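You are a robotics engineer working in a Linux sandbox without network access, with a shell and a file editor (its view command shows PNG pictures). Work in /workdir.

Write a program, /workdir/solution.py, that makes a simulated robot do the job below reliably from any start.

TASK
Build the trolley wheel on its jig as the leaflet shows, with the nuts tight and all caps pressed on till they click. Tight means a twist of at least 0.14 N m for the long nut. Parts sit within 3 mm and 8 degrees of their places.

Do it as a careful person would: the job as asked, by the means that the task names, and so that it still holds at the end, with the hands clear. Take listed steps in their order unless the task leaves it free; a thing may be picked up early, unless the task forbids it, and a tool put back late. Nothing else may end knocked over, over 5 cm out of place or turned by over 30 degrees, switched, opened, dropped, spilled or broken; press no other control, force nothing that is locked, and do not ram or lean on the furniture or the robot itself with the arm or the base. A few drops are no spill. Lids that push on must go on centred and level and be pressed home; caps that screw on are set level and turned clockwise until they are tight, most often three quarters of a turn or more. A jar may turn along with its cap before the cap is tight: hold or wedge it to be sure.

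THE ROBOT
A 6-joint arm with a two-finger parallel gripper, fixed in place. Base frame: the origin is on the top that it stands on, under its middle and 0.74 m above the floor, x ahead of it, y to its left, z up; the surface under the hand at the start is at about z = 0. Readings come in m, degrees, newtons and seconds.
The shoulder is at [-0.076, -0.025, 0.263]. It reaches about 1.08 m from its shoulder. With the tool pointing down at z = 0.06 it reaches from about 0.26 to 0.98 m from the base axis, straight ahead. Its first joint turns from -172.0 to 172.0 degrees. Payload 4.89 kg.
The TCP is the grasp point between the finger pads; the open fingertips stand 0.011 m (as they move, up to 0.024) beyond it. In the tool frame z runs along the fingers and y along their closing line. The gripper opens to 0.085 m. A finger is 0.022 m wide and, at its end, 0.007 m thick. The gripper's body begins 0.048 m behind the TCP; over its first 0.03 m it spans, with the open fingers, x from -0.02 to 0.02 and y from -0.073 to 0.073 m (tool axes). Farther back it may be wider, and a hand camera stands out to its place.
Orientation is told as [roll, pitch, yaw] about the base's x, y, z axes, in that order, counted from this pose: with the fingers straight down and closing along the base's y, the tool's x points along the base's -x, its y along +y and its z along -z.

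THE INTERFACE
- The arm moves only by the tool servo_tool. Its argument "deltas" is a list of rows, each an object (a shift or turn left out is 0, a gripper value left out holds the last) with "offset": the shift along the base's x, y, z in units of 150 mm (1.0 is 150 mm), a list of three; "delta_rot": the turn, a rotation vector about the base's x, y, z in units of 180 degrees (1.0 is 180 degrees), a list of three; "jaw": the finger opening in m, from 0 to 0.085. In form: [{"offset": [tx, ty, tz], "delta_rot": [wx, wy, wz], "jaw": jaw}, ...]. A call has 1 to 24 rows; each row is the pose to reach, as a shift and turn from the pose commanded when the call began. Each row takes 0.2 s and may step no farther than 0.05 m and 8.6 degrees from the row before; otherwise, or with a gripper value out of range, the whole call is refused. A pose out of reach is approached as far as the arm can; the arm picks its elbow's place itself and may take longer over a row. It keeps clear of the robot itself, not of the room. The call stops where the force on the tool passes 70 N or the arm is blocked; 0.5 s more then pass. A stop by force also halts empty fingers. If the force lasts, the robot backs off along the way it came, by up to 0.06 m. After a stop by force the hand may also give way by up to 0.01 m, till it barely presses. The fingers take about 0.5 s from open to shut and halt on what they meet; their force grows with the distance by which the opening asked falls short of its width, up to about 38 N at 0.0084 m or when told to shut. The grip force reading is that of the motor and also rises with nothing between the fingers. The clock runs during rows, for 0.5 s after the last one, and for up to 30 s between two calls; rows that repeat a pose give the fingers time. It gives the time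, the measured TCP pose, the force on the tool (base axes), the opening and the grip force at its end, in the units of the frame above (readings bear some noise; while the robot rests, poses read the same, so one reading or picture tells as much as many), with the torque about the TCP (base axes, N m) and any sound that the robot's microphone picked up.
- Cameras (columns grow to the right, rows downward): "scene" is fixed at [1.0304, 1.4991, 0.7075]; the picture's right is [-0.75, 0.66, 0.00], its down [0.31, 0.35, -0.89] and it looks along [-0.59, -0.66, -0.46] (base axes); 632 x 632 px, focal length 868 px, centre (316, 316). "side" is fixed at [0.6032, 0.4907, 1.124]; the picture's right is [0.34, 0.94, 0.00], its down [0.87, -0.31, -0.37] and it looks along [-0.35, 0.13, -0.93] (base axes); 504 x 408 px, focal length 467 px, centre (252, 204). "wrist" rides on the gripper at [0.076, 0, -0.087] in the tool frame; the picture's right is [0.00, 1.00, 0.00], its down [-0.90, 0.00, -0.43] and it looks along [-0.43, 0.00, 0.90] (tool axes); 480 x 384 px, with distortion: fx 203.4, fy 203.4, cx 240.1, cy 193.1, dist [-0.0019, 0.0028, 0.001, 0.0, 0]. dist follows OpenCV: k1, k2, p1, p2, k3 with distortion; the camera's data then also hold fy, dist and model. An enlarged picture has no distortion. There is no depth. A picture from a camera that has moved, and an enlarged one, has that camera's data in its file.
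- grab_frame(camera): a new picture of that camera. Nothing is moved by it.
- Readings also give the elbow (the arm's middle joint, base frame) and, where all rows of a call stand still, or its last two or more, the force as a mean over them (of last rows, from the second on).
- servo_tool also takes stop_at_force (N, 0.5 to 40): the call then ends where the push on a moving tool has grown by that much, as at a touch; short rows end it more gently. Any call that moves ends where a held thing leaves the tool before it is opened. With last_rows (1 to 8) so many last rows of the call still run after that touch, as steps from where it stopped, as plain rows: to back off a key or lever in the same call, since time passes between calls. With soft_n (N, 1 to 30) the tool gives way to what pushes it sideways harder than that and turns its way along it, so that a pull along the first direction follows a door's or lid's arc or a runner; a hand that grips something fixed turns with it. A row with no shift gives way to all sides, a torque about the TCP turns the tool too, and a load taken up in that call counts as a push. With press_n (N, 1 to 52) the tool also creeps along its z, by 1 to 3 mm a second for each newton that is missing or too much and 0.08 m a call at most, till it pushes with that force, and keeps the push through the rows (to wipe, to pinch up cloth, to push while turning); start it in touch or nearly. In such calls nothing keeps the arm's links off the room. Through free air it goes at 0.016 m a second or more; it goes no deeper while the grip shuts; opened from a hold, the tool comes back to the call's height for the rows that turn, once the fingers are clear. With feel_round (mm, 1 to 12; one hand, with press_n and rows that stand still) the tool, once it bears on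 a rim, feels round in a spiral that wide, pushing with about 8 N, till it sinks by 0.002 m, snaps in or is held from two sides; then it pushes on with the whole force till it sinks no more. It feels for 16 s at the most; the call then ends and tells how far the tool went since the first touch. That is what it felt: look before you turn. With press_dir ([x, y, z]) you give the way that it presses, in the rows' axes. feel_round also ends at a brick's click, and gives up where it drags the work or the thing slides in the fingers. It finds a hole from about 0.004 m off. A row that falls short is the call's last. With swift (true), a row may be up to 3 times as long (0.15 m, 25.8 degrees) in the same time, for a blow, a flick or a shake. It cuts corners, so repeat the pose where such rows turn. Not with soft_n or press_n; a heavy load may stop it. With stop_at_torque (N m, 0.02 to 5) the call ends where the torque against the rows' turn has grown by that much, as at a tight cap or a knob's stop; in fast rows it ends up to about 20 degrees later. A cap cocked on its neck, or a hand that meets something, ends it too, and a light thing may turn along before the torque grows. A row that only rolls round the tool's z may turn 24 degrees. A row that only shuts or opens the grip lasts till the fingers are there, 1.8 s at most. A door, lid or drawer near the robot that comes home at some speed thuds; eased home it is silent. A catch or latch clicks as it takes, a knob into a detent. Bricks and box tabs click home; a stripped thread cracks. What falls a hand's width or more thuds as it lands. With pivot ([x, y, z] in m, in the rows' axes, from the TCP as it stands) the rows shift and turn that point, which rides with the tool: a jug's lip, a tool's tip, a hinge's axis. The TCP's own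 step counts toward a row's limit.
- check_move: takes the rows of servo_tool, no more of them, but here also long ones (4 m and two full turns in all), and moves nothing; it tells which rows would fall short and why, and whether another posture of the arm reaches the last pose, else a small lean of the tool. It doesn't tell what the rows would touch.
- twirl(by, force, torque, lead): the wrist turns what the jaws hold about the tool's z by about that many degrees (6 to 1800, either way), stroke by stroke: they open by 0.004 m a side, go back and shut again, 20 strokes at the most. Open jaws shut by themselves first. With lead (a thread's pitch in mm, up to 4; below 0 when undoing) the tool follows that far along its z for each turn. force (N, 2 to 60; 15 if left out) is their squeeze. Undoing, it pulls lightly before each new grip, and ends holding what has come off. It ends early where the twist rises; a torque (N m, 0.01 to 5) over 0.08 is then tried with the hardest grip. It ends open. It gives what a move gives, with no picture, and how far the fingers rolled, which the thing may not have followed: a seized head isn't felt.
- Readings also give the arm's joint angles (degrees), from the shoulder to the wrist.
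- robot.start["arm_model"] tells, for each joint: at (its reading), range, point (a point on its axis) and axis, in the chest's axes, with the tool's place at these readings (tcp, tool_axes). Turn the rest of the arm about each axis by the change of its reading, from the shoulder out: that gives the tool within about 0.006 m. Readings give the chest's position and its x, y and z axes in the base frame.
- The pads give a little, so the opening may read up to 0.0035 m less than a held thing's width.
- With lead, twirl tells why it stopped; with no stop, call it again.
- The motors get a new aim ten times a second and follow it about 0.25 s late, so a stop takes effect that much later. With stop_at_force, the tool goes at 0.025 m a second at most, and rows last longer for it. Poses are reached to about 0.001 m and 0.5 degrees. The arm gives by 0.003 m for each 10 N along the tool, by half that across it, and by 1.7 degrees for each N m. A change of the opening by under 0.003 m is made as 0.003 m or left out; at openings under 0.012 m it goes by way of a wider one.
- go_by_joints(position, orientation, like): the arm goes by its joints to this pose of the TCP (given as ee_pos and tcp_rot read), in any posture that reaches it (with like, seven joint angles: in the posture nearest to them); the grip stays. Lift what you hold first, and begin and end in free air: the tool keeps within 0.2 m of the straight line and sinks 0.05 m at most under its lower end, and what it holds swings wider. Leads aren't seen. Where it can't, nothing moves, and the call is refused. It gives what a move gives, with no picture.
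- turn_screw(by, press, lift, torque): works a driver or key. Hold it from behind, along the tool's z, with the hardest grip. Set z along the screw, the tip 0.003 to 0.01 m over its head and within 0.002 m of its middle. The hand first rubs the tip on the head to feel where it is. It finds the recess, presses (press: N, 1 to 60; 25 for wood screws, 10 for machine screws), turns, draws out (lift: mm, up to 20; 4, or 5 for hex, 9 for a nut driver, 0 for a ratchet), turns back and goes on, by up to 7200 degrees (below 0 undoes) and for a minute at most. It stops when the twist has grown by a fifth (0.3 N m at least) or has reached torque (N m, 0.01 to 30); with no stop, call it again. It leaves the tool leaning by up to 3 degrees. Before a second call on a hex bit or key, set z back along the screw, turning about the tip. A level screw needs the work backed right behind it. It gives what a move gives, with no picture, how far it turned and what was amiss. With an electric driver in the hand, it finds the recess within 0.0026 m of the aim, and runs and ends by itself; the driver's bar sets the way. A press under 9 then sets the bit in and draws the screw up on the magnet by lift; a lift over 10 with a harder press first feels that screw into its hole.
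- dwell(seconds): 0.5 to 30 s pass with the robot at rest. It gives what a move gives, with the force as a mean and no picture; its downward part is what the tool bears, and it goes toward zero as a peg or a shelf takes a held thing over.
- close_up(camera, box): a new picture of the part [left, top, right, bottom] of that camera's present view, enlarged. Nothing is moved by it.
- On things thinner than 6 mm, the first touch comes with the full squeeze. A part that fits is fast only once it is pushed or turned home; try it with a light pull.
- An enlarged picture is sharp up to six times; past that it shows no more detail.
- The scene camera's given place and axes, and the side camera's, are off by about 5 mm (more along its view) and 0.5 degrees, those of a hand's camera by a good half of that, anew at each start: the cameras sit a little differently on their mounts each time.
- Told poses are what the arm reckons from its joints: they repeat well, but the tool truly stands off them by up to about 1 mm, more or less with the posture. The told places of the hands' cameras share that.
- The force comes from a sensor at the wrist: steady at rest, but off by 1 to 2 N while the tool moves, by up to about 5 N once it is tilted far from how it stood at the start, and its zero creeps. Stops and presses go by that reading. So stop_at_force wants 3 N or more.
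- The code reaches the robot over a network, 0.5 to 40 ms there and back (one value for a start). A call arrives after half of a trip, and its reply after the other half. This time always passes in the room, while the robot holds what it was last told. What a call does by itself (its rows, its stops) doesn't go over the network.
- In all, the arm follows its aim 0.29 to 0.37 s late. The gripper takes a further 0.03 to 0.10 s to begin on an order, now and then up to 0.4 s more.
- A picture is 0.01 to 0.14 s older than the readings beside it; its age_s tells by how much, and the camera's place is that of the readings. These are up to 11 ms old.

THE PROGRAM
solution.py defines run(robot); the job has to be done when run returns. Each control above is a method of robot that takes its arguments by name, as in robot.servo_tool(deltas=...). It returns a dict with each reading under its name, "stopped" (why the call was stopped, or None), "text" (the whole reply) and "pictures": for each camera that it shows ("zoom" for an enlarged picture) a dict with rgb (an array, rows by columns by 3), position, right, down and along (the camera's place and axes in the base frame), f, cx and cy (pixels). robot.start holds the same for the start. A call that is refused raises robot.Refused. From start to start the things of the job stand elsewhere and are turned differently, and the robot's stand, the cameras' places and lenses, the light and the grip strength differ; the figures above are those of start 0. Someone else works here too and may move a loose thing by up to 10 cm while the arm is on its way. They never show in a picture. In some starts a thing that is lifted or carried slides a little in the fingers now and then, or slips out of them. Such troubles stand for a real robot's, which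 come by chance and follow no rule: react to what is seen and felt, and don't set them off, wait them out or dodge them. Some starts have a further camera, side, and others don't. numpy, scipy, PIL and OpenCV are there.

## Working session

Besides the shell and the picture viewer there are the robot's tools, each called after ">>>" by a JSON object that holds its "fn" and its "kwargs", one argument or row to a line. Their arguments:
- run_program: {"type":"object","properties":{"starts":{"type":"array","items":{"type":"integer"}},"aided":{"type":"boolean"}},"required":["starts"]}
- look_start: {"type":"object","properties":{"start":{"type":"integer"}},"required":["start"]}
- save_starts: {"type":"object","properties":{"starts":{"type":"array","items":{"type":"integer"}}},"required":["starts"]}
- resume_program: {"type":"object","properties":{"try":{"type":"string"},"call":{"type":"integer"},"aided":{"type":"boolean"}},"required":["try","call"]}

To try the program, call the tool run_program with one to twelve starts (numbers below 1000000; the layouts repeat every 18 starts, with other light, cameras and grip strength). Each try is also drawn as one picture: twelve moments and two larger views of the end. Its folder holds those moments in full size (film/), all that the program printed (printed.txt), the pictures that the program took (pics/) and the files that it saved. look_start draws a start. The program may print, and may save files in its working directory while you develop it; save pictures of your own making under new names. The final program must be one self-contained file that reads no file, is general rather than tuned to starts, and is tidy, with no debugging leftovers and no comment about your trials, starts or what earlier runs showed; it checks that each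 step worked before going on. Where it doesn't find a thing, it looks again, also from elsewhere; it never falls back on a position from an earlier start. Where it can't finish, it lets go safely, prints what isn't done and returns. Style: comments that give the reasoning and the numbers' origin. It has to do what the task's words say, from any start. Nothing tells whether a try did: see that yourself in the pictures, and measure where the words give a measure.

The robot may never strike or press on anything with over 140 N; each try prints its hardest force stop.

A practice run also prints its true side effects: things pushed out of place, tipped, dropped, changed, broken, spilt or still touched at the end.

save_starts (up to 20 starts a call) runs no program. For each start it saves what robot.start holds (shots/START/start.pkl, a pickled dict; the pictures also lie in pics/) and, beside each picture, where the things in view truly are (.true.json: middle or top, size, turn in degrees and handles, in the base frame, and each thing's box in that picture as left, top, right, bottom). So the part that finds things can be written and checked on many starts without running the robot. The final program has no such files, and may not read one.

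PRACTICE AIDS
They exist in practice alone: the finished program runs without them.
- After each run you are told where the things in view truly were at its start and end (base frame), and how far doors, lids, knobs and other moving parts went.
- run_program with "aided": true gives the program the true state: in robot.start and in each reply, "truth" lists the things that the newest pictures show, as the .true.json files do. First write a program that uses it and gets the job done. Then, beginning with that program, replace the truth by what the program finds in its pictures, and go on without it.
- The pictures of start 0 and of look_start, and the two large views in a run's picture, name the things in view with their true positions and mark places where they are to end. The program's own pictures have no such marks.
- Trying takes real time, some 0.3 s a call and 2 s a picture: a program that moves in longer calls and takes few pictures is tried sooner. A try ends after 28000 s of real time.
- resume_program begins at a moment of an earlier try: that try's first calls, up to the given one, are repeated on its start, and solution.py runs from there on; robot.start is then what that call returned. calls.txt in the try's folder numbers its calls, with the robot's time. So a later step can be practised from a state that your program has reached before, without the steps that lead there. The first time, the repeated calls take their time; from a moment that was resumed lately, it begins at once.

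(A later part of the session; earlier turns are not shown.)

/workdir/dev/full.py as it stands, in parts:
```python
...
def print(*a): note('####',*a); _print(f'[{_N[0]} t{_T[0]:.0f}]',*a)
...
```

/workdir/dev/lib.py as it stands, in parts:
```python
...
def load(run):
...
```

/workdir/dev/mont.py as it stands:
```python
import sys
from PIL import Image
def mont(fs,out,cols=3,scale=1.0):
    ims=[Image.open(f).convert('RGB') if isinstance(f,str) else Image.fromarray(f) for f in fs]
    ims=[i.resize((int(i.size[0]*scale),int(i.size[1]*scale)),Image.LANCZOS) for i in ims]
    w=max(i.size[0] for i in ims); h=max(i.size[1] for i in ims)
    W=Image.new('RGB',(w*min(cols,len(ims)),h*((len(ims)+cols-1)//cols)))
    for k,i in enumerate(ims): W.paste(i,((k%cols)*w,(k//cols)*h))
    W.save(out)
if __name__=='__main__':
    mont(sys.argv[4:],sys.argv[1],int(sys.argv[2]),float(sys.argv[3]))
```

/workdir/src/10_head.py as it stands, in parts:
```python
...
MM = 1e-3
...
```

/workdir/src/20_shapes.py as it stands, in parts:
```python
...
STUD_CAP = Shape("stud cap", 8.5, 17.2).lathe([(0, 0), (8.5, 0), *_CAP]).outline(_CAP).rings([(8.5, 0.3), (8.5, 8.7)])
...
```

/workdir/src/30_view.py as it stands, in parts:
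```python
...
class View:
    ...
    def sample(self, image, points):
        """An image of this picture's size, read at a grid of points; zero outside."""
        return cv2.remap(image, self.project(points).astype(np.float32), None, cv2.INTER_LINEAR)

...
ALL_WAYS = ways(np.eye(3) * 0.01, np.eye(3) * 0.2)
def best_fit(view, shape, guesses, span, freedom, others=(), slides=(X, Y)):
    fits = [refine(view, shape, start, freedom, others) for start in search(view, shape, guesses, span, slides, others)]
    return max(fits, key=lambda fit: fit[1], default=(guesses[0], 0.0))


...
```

```bash
cd /workdir && grep -B64 "wouldn't go on" runs/038_start16/trace.txt | grep -v " scan "| cut -c1-120 | head -28; grep -E "^\[77\]" runs/038_start13/moves.txt | cut -c1-200 | tail -16; sed -n "1,/=== step 1 /p" runs/038_start16/trace.txt | grep -i "bearing" | cut -c1-120;  sed -n "/=== step 3 /,/=== step 4 /p" runs/038_start16/trace.txt | grep "scan bearing" | head -12| cut -c1-120; grep "stud cap" runs/038_start5/trace.txt | head -8 | cut -c1-120; python3 - <<'E'
import glob,json
for s in (5,16):
    f=sorted(glob.glob(f'/workdir/shots/{s}/pics/*scene.true.json'))
    print(f and [(t.get('name'),t.get('middle'),t.get('size')) for t in (lambda d: d if isinstance(d,list) else d.get('things',d))(json.load(open(f[0]))) if 'cap' in t.get('name','') or 'bearing' in t.get('name','')])
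E
```

```text
=== step 15 stud cap clock 2750 call 1539
  [407] inspect stud cap [191.6, 700.6, 8.0] yaw -0.1 tilt 0.0 m=0.92  t=229
  [409] glance stud cap [191.1, 700.3, 8.0] yaw -0.1 tilt 0.0 m=0.97  t=229
   down [-0.2 -0.4  0.3] cost 0.0
  [410] held stud cap [191.2, 699.7, 35.7] yaw -0.1 tilt 0.8 m=0.88  t=229
   held d [-0.2 -0.7  0. ] rot [-0.1 -0.8  0. ] w 16.8
  [411] held stud cap [181.1, 530.2, 114.2] yaw -0.1 tilt 0.4 m=0.74  t=229
   held d [ 0.2 -0.4 -0.3] rot [-0.2 -0.3 -0. ] w 16.8
  [412] wheel hub [149.7, 499.3, 45.5] yaw 44.5 tilt 0.0 m=0.86  t=229
   insert stud cap short 1.1 err [-0.2 -0.1  0. ] [-0.1  0.2  1.1] [0.1 0.  1.8]
  [413] on stud cap [181.5, 530.8, 98.8] yaw 44.5 tilt 0.5 m=0.98  t=230
   on: colour 1.00 depth 0.5 off 0.5
   heard snap
   press touch 115.3 level 113.8 snap
  [415] wheel hub [150.0, 499.7, 45.5] yaw 44.5 tilt 0.0 m=0.94  t=230
=== step 16 stud cap clock 2796 call 1577
  [416] inspect stud cap [110.0, 779.8, 0.0] yaw 0.1 tilt 0.0 m=0.87  t=230
  [418] glance stud cap [110.2, 779.8, 0.0] yaw 0.1 tilt 0.0 m=0.71  t=231
   down [ 0.2 -0.2  0.4] cost 2.0123637985610307e-07
  [419] held stud cap [110.3, 780.1, 28.3] yaw 0.1 tilt 3.3 m=0.88  t=231
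   held d [ 0.2 -0.4 -0.3] rot [-0.2 -3.3 -0. ] w 16.8
  [420] held stud cap [118.3, 475.1, 114.6] yaw -34.9 tilt 35.6 m=0.78  t=231
   held d [-1.6 -0.2  0.7] rot [ -0.4 -35.6  -0.1] w 16.8
  [421] wheel hub [150.2, 499.4, 45.5] yaw 44.5 tilt 0.0 m=0.75  t=231
   insert stud cap short 10.7 err [ 0.2 -0.1  0. ] [ 0.3  0.1 10.7] [1.1 0.1 0.7]
  [422] held stud cap [118.1, 470.2, 113.2] yaw -29.8 tilt 2.2 m=0.72  t=231
   held d [-1.6 -0.2 -0.1] rot [ 1.2 -1.4  1. ] w 16.8
   insert stud cap short 9.9 err [0. 0. 0.] [0.3 0.2 9.9] [ 1.1 -0.2  1.1]
[77] 336.0 #262 servo n=6 [] jaw=0.0195 p=[200.5, 499.9, 133.6] r=[0.1, 0.1, -0.3] F=[-0.6, -0.3, 0.2] M=[0.06, -0.1, 0.0] w=0.0192 
[77] 337.4 #263 servo n=3 [] jaw=0.0195 p=[199.6, 499.9, 133.4] r=[0.0, 0.1, 0.1] F=[-0.6, -0.4, 0.4] M=[0.09, -0.12, 0.01] w=0.0192 
[77] 338.7 #264 servo n=3 [] jaw=0.0195 p=[200.1, 500.1, 133.0] r=[0.0, 0.1, 0.1] F=[-1.0, -0.3, -0.1] M=[0.07, -0.16, -0.01] w=0.0192 
[77] 340.1 #265 servo n=4 ['stop_at_force'] jaw=None p=[200.2, 500.4, 121.7] r=[0.0, 0.1, 0.1] F=[-0.7, -0.5, 1.5] M=[0.09, -0.07, 0.01] w=0.0192 stopped in row 4: the force on the tool changed by as 
[77] 341.4 #266 servo n=3 [] jaw=None p=[200.2, 500.7, 121.5] r=[0.0, 0.1, 0.1] F=[-2.2, -3.2, 15.3] M=[-0.08, 0.04, 0.0] w=0.0196 
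[77] 342.7 #267 servo n=3 [] jaw=None p=[200.4, 500.7, 119.7] r=[0.1, 0.0, 0.1] F=[-1.5, -2.6, 23.9] M=[-0.11, -0.03, -0.02] w=0.0199 
[77] 344.8 #268 servo n=3 [] jaw=None p=[200.5, 501.7, 115.9] r=[0.2, -0.4, 0.1] F=[-2.5, -3.3, 30.9] M=[-0.12, 0.04, -0.02] w=0.0189 
[77] 346.1 #269 servo n=3 [] jaw=None p=[200.6, 501.5, 111.8] r=[0.3, -0.4, 0.1] F=[-4.0, -1.9, 35.8] M=[-0.11, -0.02, 0.0] w=0.0189 
[77] 347.4 #270 servo n=3 [] jaw=None p=[200.6, 501.6, 110.2] r=[0.2, -0.4, 0.1] F=[-2.7, -3.4, 46.2] M=[-0.16, 0.05, 0.01] w=0.0192 
[77] 348.7 #271 servo n=3 [] jaw=None p=[200.7, 501.7, 110.0] r=[0.2, -0.3, 0.1] F=[-5.1, -3.7, 59.3] M=[-0.36, 0.14, -0.02] w=0.0192 
[77] 350.1 #272 servo n=3 [] jaw=None p=[200.7, 501.4, 109.8] r=[-0.4, -0.2, 0.0] F=[-1.0, -0.2, 5.0] M=[0.04, -0.05, -0.02] w=0.0199 stopped in row 3: the force on the tool passed its limit at 
[77] 351.9 #273 servo n=2 [] jaw=None p=[199.8, 499.7, 142.5] r=[0.0, -0.1, 0.0] F=[-0.6, -0.2, -0.5] M=[0.05, -0.09, -0.01] w=0.0199 
  [21] scan bearing [313.5, 343.6, 0.0] yaw 0.1 tilt 0.0 m=0.84  t=20
  [22] scan bearing [253.1, 823.4, 0.0] yaw 0.0 tilt 0.0 m=0.28  t=24
  [23] scan bearing [274.8, 403.9, 0.0] yaw -0.0 tilt 0.0 m=0.31  t=24
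  [24] scan bearing [326.7, 818.9, 12.0] yaw 0.0 tilt 0.0 m=0.24  t=24
  [25] scan bearing [275.2, 409.4, 0.0] yaw 0.0 tilt 0.0 m=0.31  t=25
  [26] scan bearing [364.3, 500.9, 0.0] yaw -0.0 tilt 0.0 m=0.36  t=25
  [27] inspect bearing [367.3, 503.4, -3.1] yaw 59.7 tilt 19.5 m=0.65  t=30
  [29] inspect bearing [282.2, 405.4, 37.9] yaw -10.9 tilt 86.7 m=0.60  t=33
  [31] inspect bearing [261.5, 828.5, 19.3] yaw -115.9 tilt 84.8 m=0.70  t=37
  [33] inspect bearing [326.1, 822.1, -12.0] yaw -233.4 tilt 32.1 m=0.27  t=40
=== step 1 bearing clock 239 call 166
  [85] scan bearing [250.3, 824.1, 0.0] yaw 0.0 tilt 0.0 m=0.32  t=62
  [86] scan bearing [278.3, 407.2, 0.0] yaw 0.0 tilt 0.0 m=0.35  t=62
  [87] scan bearing [150.1, 499.5, 66.5] yaw 0.0 tilt 0.0 m=1.00  t=63
  [109] scan bearing [250.2, 824.2, 0.0] yaw 0.0 tilt 0.0 m=0.33  t=82
  [110] scan bearing [272.1, 405.6, 4.0] yaw -0.0 tilt 0.0 m=0.33  t=83
  [111] scan bearing [274.4, 404.8, 0.0] yaw 0.0 tilt 0.0 m=0.32  t=83
  [112] scan bearing [18.7, 480.0, 0.0] yaw -0.0 tilt 0.0 m=0.25  t=83
  [113] scan bearing [143.1, 500.2, 93.5] yaw -0.0 tilt 0.0 m=0.42  t=84
  [114] scan bearing [150.2, 499.7, 66.0] yaw 0.0 tilt 0.0 m=0.97  t=84
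  [136] scan bearing [246.3, 818.0, 6.0] yaw -0.0 tilt 0.0 m=0.28  t=104
  [137] scan bearing [277.9, 408.4, 0.0] yaw 0.0 tilt 0.0 m=0.33  t=105
  [138] scan bearing [149.5, 499.5, 67.0] yaw 0.0 tilt 0.0 m=0.95  t=105
  [10] scan stud cap [393.1, 600.6, 0.0] yaw 0.0 tilt 0.0 m=0.86  t=7
  [11] scan stud cap [268.8, 597.7, 0.0] yaw 0.0 tilt 0.0 m=0.91  t=8
  [12] scan stud cap [409.4, 699.2, 0.0] yaw 0.0 tilt 0.0 m=0.92  t=9
  [16] scan stud cap [318.6, 811.6, 8.5] yaw -8.2 tilt 90.0 m=0.55  t=14
  [20] scan stud cap [316.9, 801.2, 0.0] yaw -0.0 tilt 0.0 m=0.65  t=19
  [23] scan stud cap [321.0, 809.7, 8.5] yaw -28.3 tilt 90.0 m=0.60  t=22
  [24] scan stud cap [322.2, 808.0, 8.5] yaw -41.3 tilt 90.0 m=0.75  t=24
  [73] inspect stud cap [268.6, 597.4, 0.0] yaw 0.0 tilt 0.0 m=0.93  t=33
[]
[]
```

```bash
cd /workdir && grep -E "^\[(31[7-9]|32[0-2])\] check" runs/038_start14/moves.txt | cut -c1-250; grep -E "^\[(25[8-9]|26[0-2])\] check" runs/038_start8/moves.txt | cut -c1-250;  grep -E "^\[69\]" runs/038_start8/moves.txt | cut -c1-170 | tail -8; python3 - <<'E'
import pickle,numpy as np,glob
f=sorted(glob.glob('/workdir/shots/*/start.pkl'))[0]
d=pickle.load(open(f,'rb')); m=d['arm_model']
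for k,v in m.items(): print(k,np.round(v,4).tolist() if not isinstance(v,str) else v)
print(d['chest position'],d['joint angles'],d['ee_pos'])
E
python3 dev/mont.py tmp/a.png 4 0.8 runs/038_start16/v{026,027,028,173,419,420,422,424}.jpg
```

```text
[319] check would fall short: row 3, 4, 5, 6 (row 3: the arm would meet the robot's body; short by 0.016 m and 20.0 degrees; no clear posture reaches the last pose from here; it does with the tool turned by [-14.0, 1.0, -5.0] degrees about the base a
[319] check would fall short: row 3, 4, 5, 6 (row 3: the arm would meet the robot's body; short by 0.016 m and 20.0 degrees; no clear posture reaches the last pose from here; it does with the tool turned by [-14.0, 1.0, -5.0] degrees about the base a
[260] check would fall short: row 4, 5, 6 (row 4: joint 3 at its end (1 is at the shoulder); short by 0.007 m and 1.0 degrees; another posture of the arm reaches the last pose)
[260] check would fall short: row 4, 5, 6 (row 4: joint 3 at its end (1 is at the shoulder); short by 0.007 m and 1.0 degrees; another posture of the arm reaches the last pose)
[69] 304.2 #254 servo n=3 [] jaw=None p=[199.7, 496.9, 113.3] r=[-1.0, 0.3, -179.7] F=[-1.6, -1.1, 9.1] M=[-0.13, 0.07, -0.03] w=0.0181 stopped in row 3: the held thing l
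[69] 305.5 #255 servo n=3 [] jaw=None p=[199.7, 496.6, 113.3] r=[-1.5, 0.4, -179.6] F=[-2.4, 1.5, 16.3] M=[-0.01, -0.02, -0.01] w=0.0184 
[69] 307.3 #256 servo n=3 [] jaw=None p=[199.6, 495.5, 110.9] r=[-1.4, 0.5, -179.7] F=[-0.9, -4.3, 27.1] M=[-0.14, 0.0, 0.0] w=0.0224 
[69] 308.5 #257 servo n=3 [] jaw=None p=[199.6, 495.2, 110.8] r=[-1.8, 0.6, -179.7] F=[-2.2, -5.7, 39.7] M=[-0.02, 0.03, -0.01] w=0.0224 
[69] 310.4 #258 servo n=3 [] jaw=None p=[199.5, 494.8, 110.2] r=[-2.2, 0.6, -179.6] F=[-4.7, -10.9, 55.2] M=[0.12, 0.15, 0.04] w=0.0232 
[69] 311.6 #259 servo n=3 [] jaw=None p=[199.5, 494.4, 110.0] r=[-2.8, 0.7, -179.5] F=[-5.2, -7.6, 64.0] M=[0.25, 0.19, 0.06] w=0.0236 
[69] 312.7 #260 servo n=3 [] jaw=None p=[199.6, 498.8, 137.9] r=[0.0, 0.2, -179.9] F=[-0.1, 0.1, -0.3] M=[-0.01, 0.0, 0.0] w=0.0192 stopped in row 3: the held thing left 
[69] 313.5 #261 servo n=1 [] jaw=None p=[199.8, 499.6, 142.1] r=[0.0, 0.2, -179.9] F=[0.4, 0.5, -0.4] M=[-0.09, 0.05, -0.01] w=0.0192 
at [100.45, -3.35, 0.0, 109.02, 105.61, 89.97, 100.52]
range [[-170.0, 170.0], [-95.0, 112.0], [0.0, 0.0], [2.0, 164.0], [-66.0, 273.0], [-170.0, 170.0], [-175.0, 175.0]]
point [[0.06, 0.0, 0.0], [-0.0757, -0.025, 0.0], [-0.0757, -0.025, 0.0], [0.0576, -0.0257, 0.4243], [-0.0108, 0.3455, 0.3185], [-0.1357, 0.3225, 0.3185], [-0.1539, 0.4207, 0.2184]]
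axis [[0.0, 0.0, 1.0], [-0.9834, -0.1813, 0.0], [0.0, 0.0, 0.0], [-0.9834, -0.1813, 0.0], [0.9834, 0.1813, 0.0], [0.1813, -0.9834, 0.0009], [-0.0003, -0.001, -1.0]]Traceback (most recent call last):
  File "<stdin>", line 4, in <module>
    return _wrapfunc(a, 'round', decimals=decimals, out=out)
    return _wrapit(obj, method, *args, **kwds)
    result = getattr(arr, method)(*args, **kwds)
numpy._core._exceptions._UFuncOutputCastingError: Cannot cast ufunc 'multiply' output from dtype('float64') to dtype('bool') with casting rule 'same_kind'
```

View /workdir/tmp/a.png

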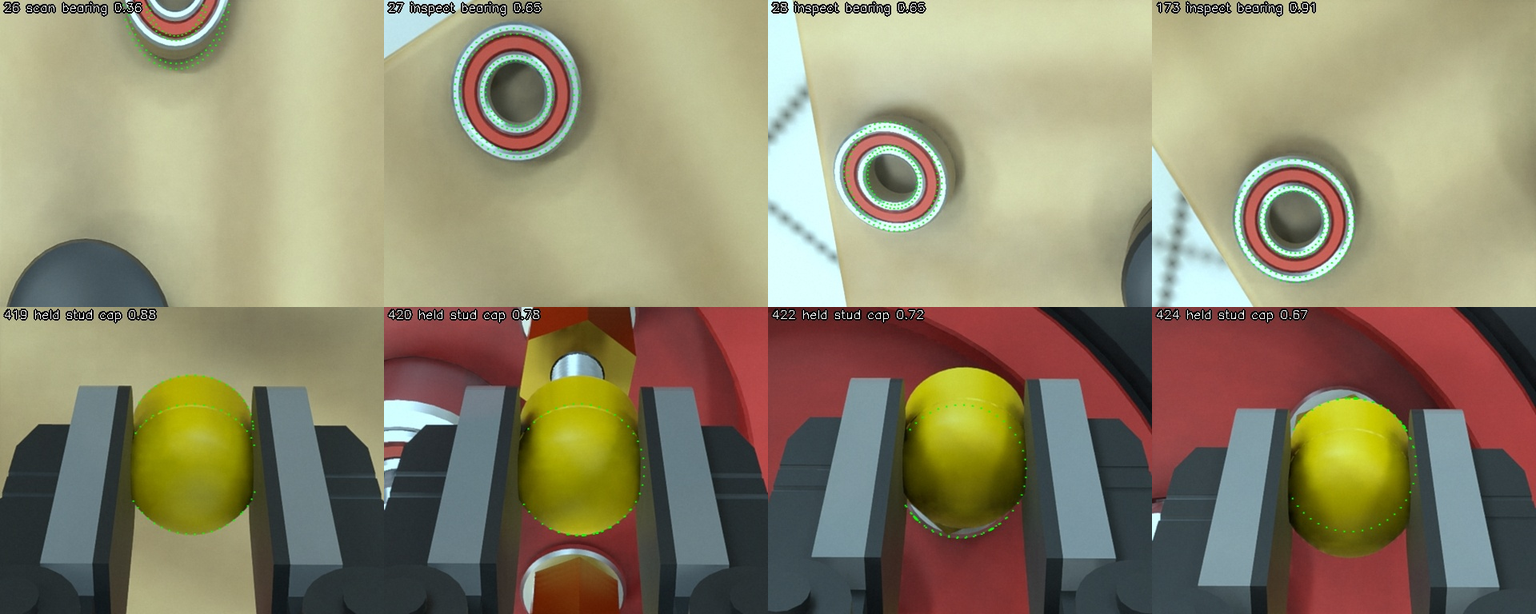

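```bash
cd /workdir && grep -E "^\[69\]" runs/038_start8/moves.txt | cut -c1-170 | head -24 | tail -17; python3 - <<'E'
import pickle,numpy as np,glob
fs=sorted(glob.glob('/workdir/shots/*/start.pkl')); print(len(fs))
for f in fs[:20:4]:
    d=pickle.load(open(f,'rb')); m=d['arm_model']
    print(f.split('/')[3],m.keys(),d['chest position'],m['point'][0],m['range'],np.round(np.linalg.norm(np.diff(np.array(m['point']+[m['tcp']]),axis=0),axis=1),4))
E
cat runs/038_start*/moves.txt | grep check | sed -E 's/.*\(row [0-9]+: ([^;]*);.*/\1/' | sort | uniq -c
```

```text
[69] 289.4 #244 servo n=3 [] jaw=None p=[199.7, 499.4, 117.8] r=[-0.1, 0.0, -180.0] F=[-3.1, -5.4, 33.7] M=[-0.13, 0.21, 0.02] w=0.0 
[69] 290.6 #245 servo n=3 [] jaw=None p=[199.5, 498.8, 146.4] r=[0.0, 0.0, 180.0] F=[1.1, 0.6, 0.0] M=[-0.09, 0.14, -0.01] w=0.0 
[69] 292.7 #247 servo n=6 [] jaw=0.0195 p=[200.8, 499.4, 132.3] r=[0.1, 0.5, -180.0] F=[0.2, 0.3, 0.2] M=[-0.05, 0.04, 0.02] w=0.0199 
[69] 293.9 #248 servo n=3 [] jaw=0.0195 p=[200.0, 499.6, 132.1] r=[0.0, 0.0, -180.0] F=[0.3, -0.1, 0.0] M=[-0.01, 0.03, 0.0] w=0.0199 
[69] 295.6 #249 servo n=5 ['stop_at_force'] jaw=None p=[200.0, 499.3, 118.1] r=[0.0, 0.0, 180.0] F=[-0.3, 0.9, 1.0] M=[-0.15, -0.05, 0.0] w=0.0199 stopped in row 5: the f
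[69] 297.4 #250 servo n=3 [] jaw=None p=[199.9, 500.1, 117.7] r=[0.0, 0.1, -180.0] F=[-1.6, -0.3, 15.6] M=[-0.24, 0.1, -0.01] w=0.0199 
[69] 299.5 #251 servo n=3 [] jaw=None p=[199.9, 501.2, 117.3] r=[-0.5, 0.1, -179.9] F=[-3.1, -1.6, 28.4] M=[-0.05, 0.01, -0.03] w=0.0163 
[69] 300.7 #252 servo n=3 [] jaw=None p=[199.9, 500.6, 115.3] r=[-0.6, 0.2, -179.9] F=[-3.4, -2.9, 37.9] M=[-0.1, 0.14, -0.01] w=0.0167 
[69] 301.9 #253 servo n=3 [] jaw=None p=[199.9, 499.5, 114.4] r=[-0.7, 0.3, -179.9] F=[-2.2, -7.9, 51.5] M=[-0.12, 0.1, 0.03] w=0.0188 
[69] 304.2 #254 servo n=3 [] jaw=None p=[199.7, 496.9, 113.3] r=[-1.0, 0.3, -179.7] F=[-1.6, -1.1, 9.1] M=[-0.13, 0.07, -0.03] w=0.0181 stopped in row 3: the held thing l
[69] 305.5 #255 servo n=3 [] jaw=None p=[199.7, 496.6, 113.3] r=[-1.5, 0.4, -179.6] F=[-2.4, 1.5, 16.3] M=[-0.01, -0.02, -0.01] w=0.0184 
[69] 307.3 #256 servo n=3 [] jaw=None p=[199.6, 495.5, 110.9] r=[-1.4, 0.5, -179.7] F=[-0.9, -4.3, 27.1] M=[-0.14, 0.0, 0.0] w=0.0224 
[69] 308.5 #257 servo n=3 [] jaw=None p=[199.6, 495.2, 110.8] r=[-1.8, 0.6, -179.7] F=[-2.2, -5.7, 39.7] M=[-0.02, 0.03, -0.01] w=0.0224 
[69] 310.4 #258 servo n=3 [] jaw=None p=[199.5, 494.8, 110.2] r=[-2.2, 0.6, -179.6] F=[-4.7, -10.9, 55.2] M=[0.12, 0.15, 0.04] w=0.0232 
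[69] 311.6 #259 servo n=3 [] jaw=None p=[199.5, 494.4, 110.0] r=[-2.8, 0.7, -179.5] F=[-5.2, -7.6, 64.0] M=[0.25, 0.19, 0.06] w=0.0236 
[69] 312.7 #260 servo n=3 [] jaw=None p=[199.6, 498.8, 137.9] r=[0.0, 0.2, -179.9] F=[-0.1, 0.1, -0.3] M=[-0.01, 0.0, 0.0] w=0.0192 stopped in row 3: the held thing left 
[69] 313.5 #261 servo n=1 [] jaw=None p=[199.8, 499.6, 142.1] r=[0.0, 0.2, -179.9] F=[0.4, 0.5, -0.4] M=[-0.09, 0.05, -0.01] w=0.0192 
18
0 dict_keys(['at', 'range', 'point', 'axis', 'slides', 'tcp', 'tool_axes']) [-0.0, -0.0002, 0.2631] [0.06, 0.0, 0.0] [[-170.0, 170.0], [-95.0, 112.0], [0.0, 0.0], [2.0, 164.0], [-66.0, 273.0], [-170.0, 170.0], [-175.0, 175.0]] [0.138  0.     0.4447 0.392  0.127  0.1414 0.1421]
12 dict_keys(['at', 'range', 'point', 'axis', 'slides', 'tcp', 'tool_axes']) [0.0, 0.0, 0.2629] [0.06, 0.0, 0.0] [[-170.0, 170.0], [-95.0, 112.0], [0.0, 0.0], [2.0, 164.0], [-66.0, 273.0], [-170.0, 170.0], [-175.0, 175.0]] [0.138  0.     0.4448 0.3921 0.127  0.1414 0.1421]
16 dict_keys(['at', 'range', 'point', 'axis', 'slides', 'tcp', 'tool_axes']) [0.0, 0.0001, 0.2631] [0.06, 0.0, 0.0] [[-170.0, 170.0], [-95.0, 112.0], [0.0, 0.0], [2.0, 164.0], [-66.0, 273.0], [-170.0, 170.0], [-175.0, 175.0]] [0.138  0.     0.4448 0.392  0.127  0.1415 0.142 ]
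4 dict_keys(['at', 'range', 'point', 'axis', 'slides', 'tcp', 'tool_axes']) [-0.0002, 0.0001, 0.2631] [0.06, 0.0, 0.0] [[-170.0, 170.0], [-95.0, 112.0], [0.0, 0.0], [2.0, 164.0], [-66.0, 273.0], [-170.0, 170.0], [-175.0, 175.0]] [0.138  0.     0.4448 0.3921 0.127  0.1414 0.142 ]
8 dict_keys(['at', 'range', 'point', 'axis', 'slides', 'tcp', 'tool_axes']) [-0.0001, -0.0001, 0.263] [0.06, 0.0, 0.0] [[-170.0, 170.0], [-95.0, 112.0], [0.0, 0.0], [2.0, 164.0], [-66.0, 273.0], [-170.0, 170.0], [-175.0, 175.0]] [0.138  0.     0.4447 0.3919 0.127  0.1415 0.142 ]
    442 joint 3 at its end (1 is at the shoulder)
     74 the arm would meet the robot's body
```

```bash
cd /workdir/dev && cat > t.py <<'E'
from lib import *
def prof(v,c,z,R):
    best=None
    r=np.arange(1,R,0.1)*MM; a=np.linspace(0,2*np.pi,90,endpoint=False)
    g=cv2.GaussianBlur(np.sqrt(v.rgb.astype(np.float32).sum(2)+60),(0,0),0.8)
    def f(c):
        P=np.stack([c[0]+r[:,None]*np.cos(a),c[1]+r[:,None]*np.sin(a),np.full((len(r),90),z)],-1)
        return np.abs(np.gradient(v.sample(g,P),axis=0)).mean(1)
    for st,n in((1,6),(.2,5)):
        cs=[c+np.array([i,j])*st*MM for i in range(-n,n+1) for j in range(-n,n+1)]
        c=max(cs,key=lambda c:(f(c)**3).sum())
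    p=f(c); k=[i for i in range(2,len(p)-2) if p[i]==p[i-2:i+3].max() and p[i]>0.2*p.max()]
    print(np.round(c*1e3,1),[(round(r[i]*1e3,1),round(float(p[i]/p.max()),2)) for i in k])
L=load('038_start5')
for n in (269,271):
    for v in L[n]['views']: prof(v,L[269]['pose'][:2,3],0.0172,10)
L=load('038_start3')
for n in (348,350):
    for v in L[n]['views']: prof(v,L[348]['pose'][:2,3],0.024,26)
L=load('038_start16'); e=L[420]; v=e['views'][0]
print(best_fit(v,STUD_CAP,[e['guess']],0.002,ALL_WAYS)[1])
E
python3 t.py
```

```text
[ 50.2 686.1] [(np.float64(4.3), 1.0), (np.float64(5.0), 0.39), (np.float64(7.8), 0.38), (np.float64(8.5), 0.69), (np.float64(9.2), 0.29)]
[ 50.  685.5] [(np.float64(4.3), 1.0), (np.float64(8.4), 0.42)]
[ 49.6 685.5] [(np.float64(4.3), 1.0), (np.float64(8.4), 0.35)]
[163.1 576.6] [(np.float64(20.2), 0.24), (np.float64(21.2), 0.35), (np.float64(22.8), 0.3), (np.float64(23.5), 1.0)]
[162.3 576.6] [(np.float64(17.3), 0.24), (np.float64(20.2), 0.49), (np.float64(21.2), 0.62), (np.float64(22.7), 0.54), (np.float64(23.5), 1.0)]
[162.5 578.2] [(np.float64(10.5), 0.23), (np.float64(11.6), 0.22), (np.float64(20.0), 0.58), (np.float64(23.4), 1.0)]
0.6176759004592896
```

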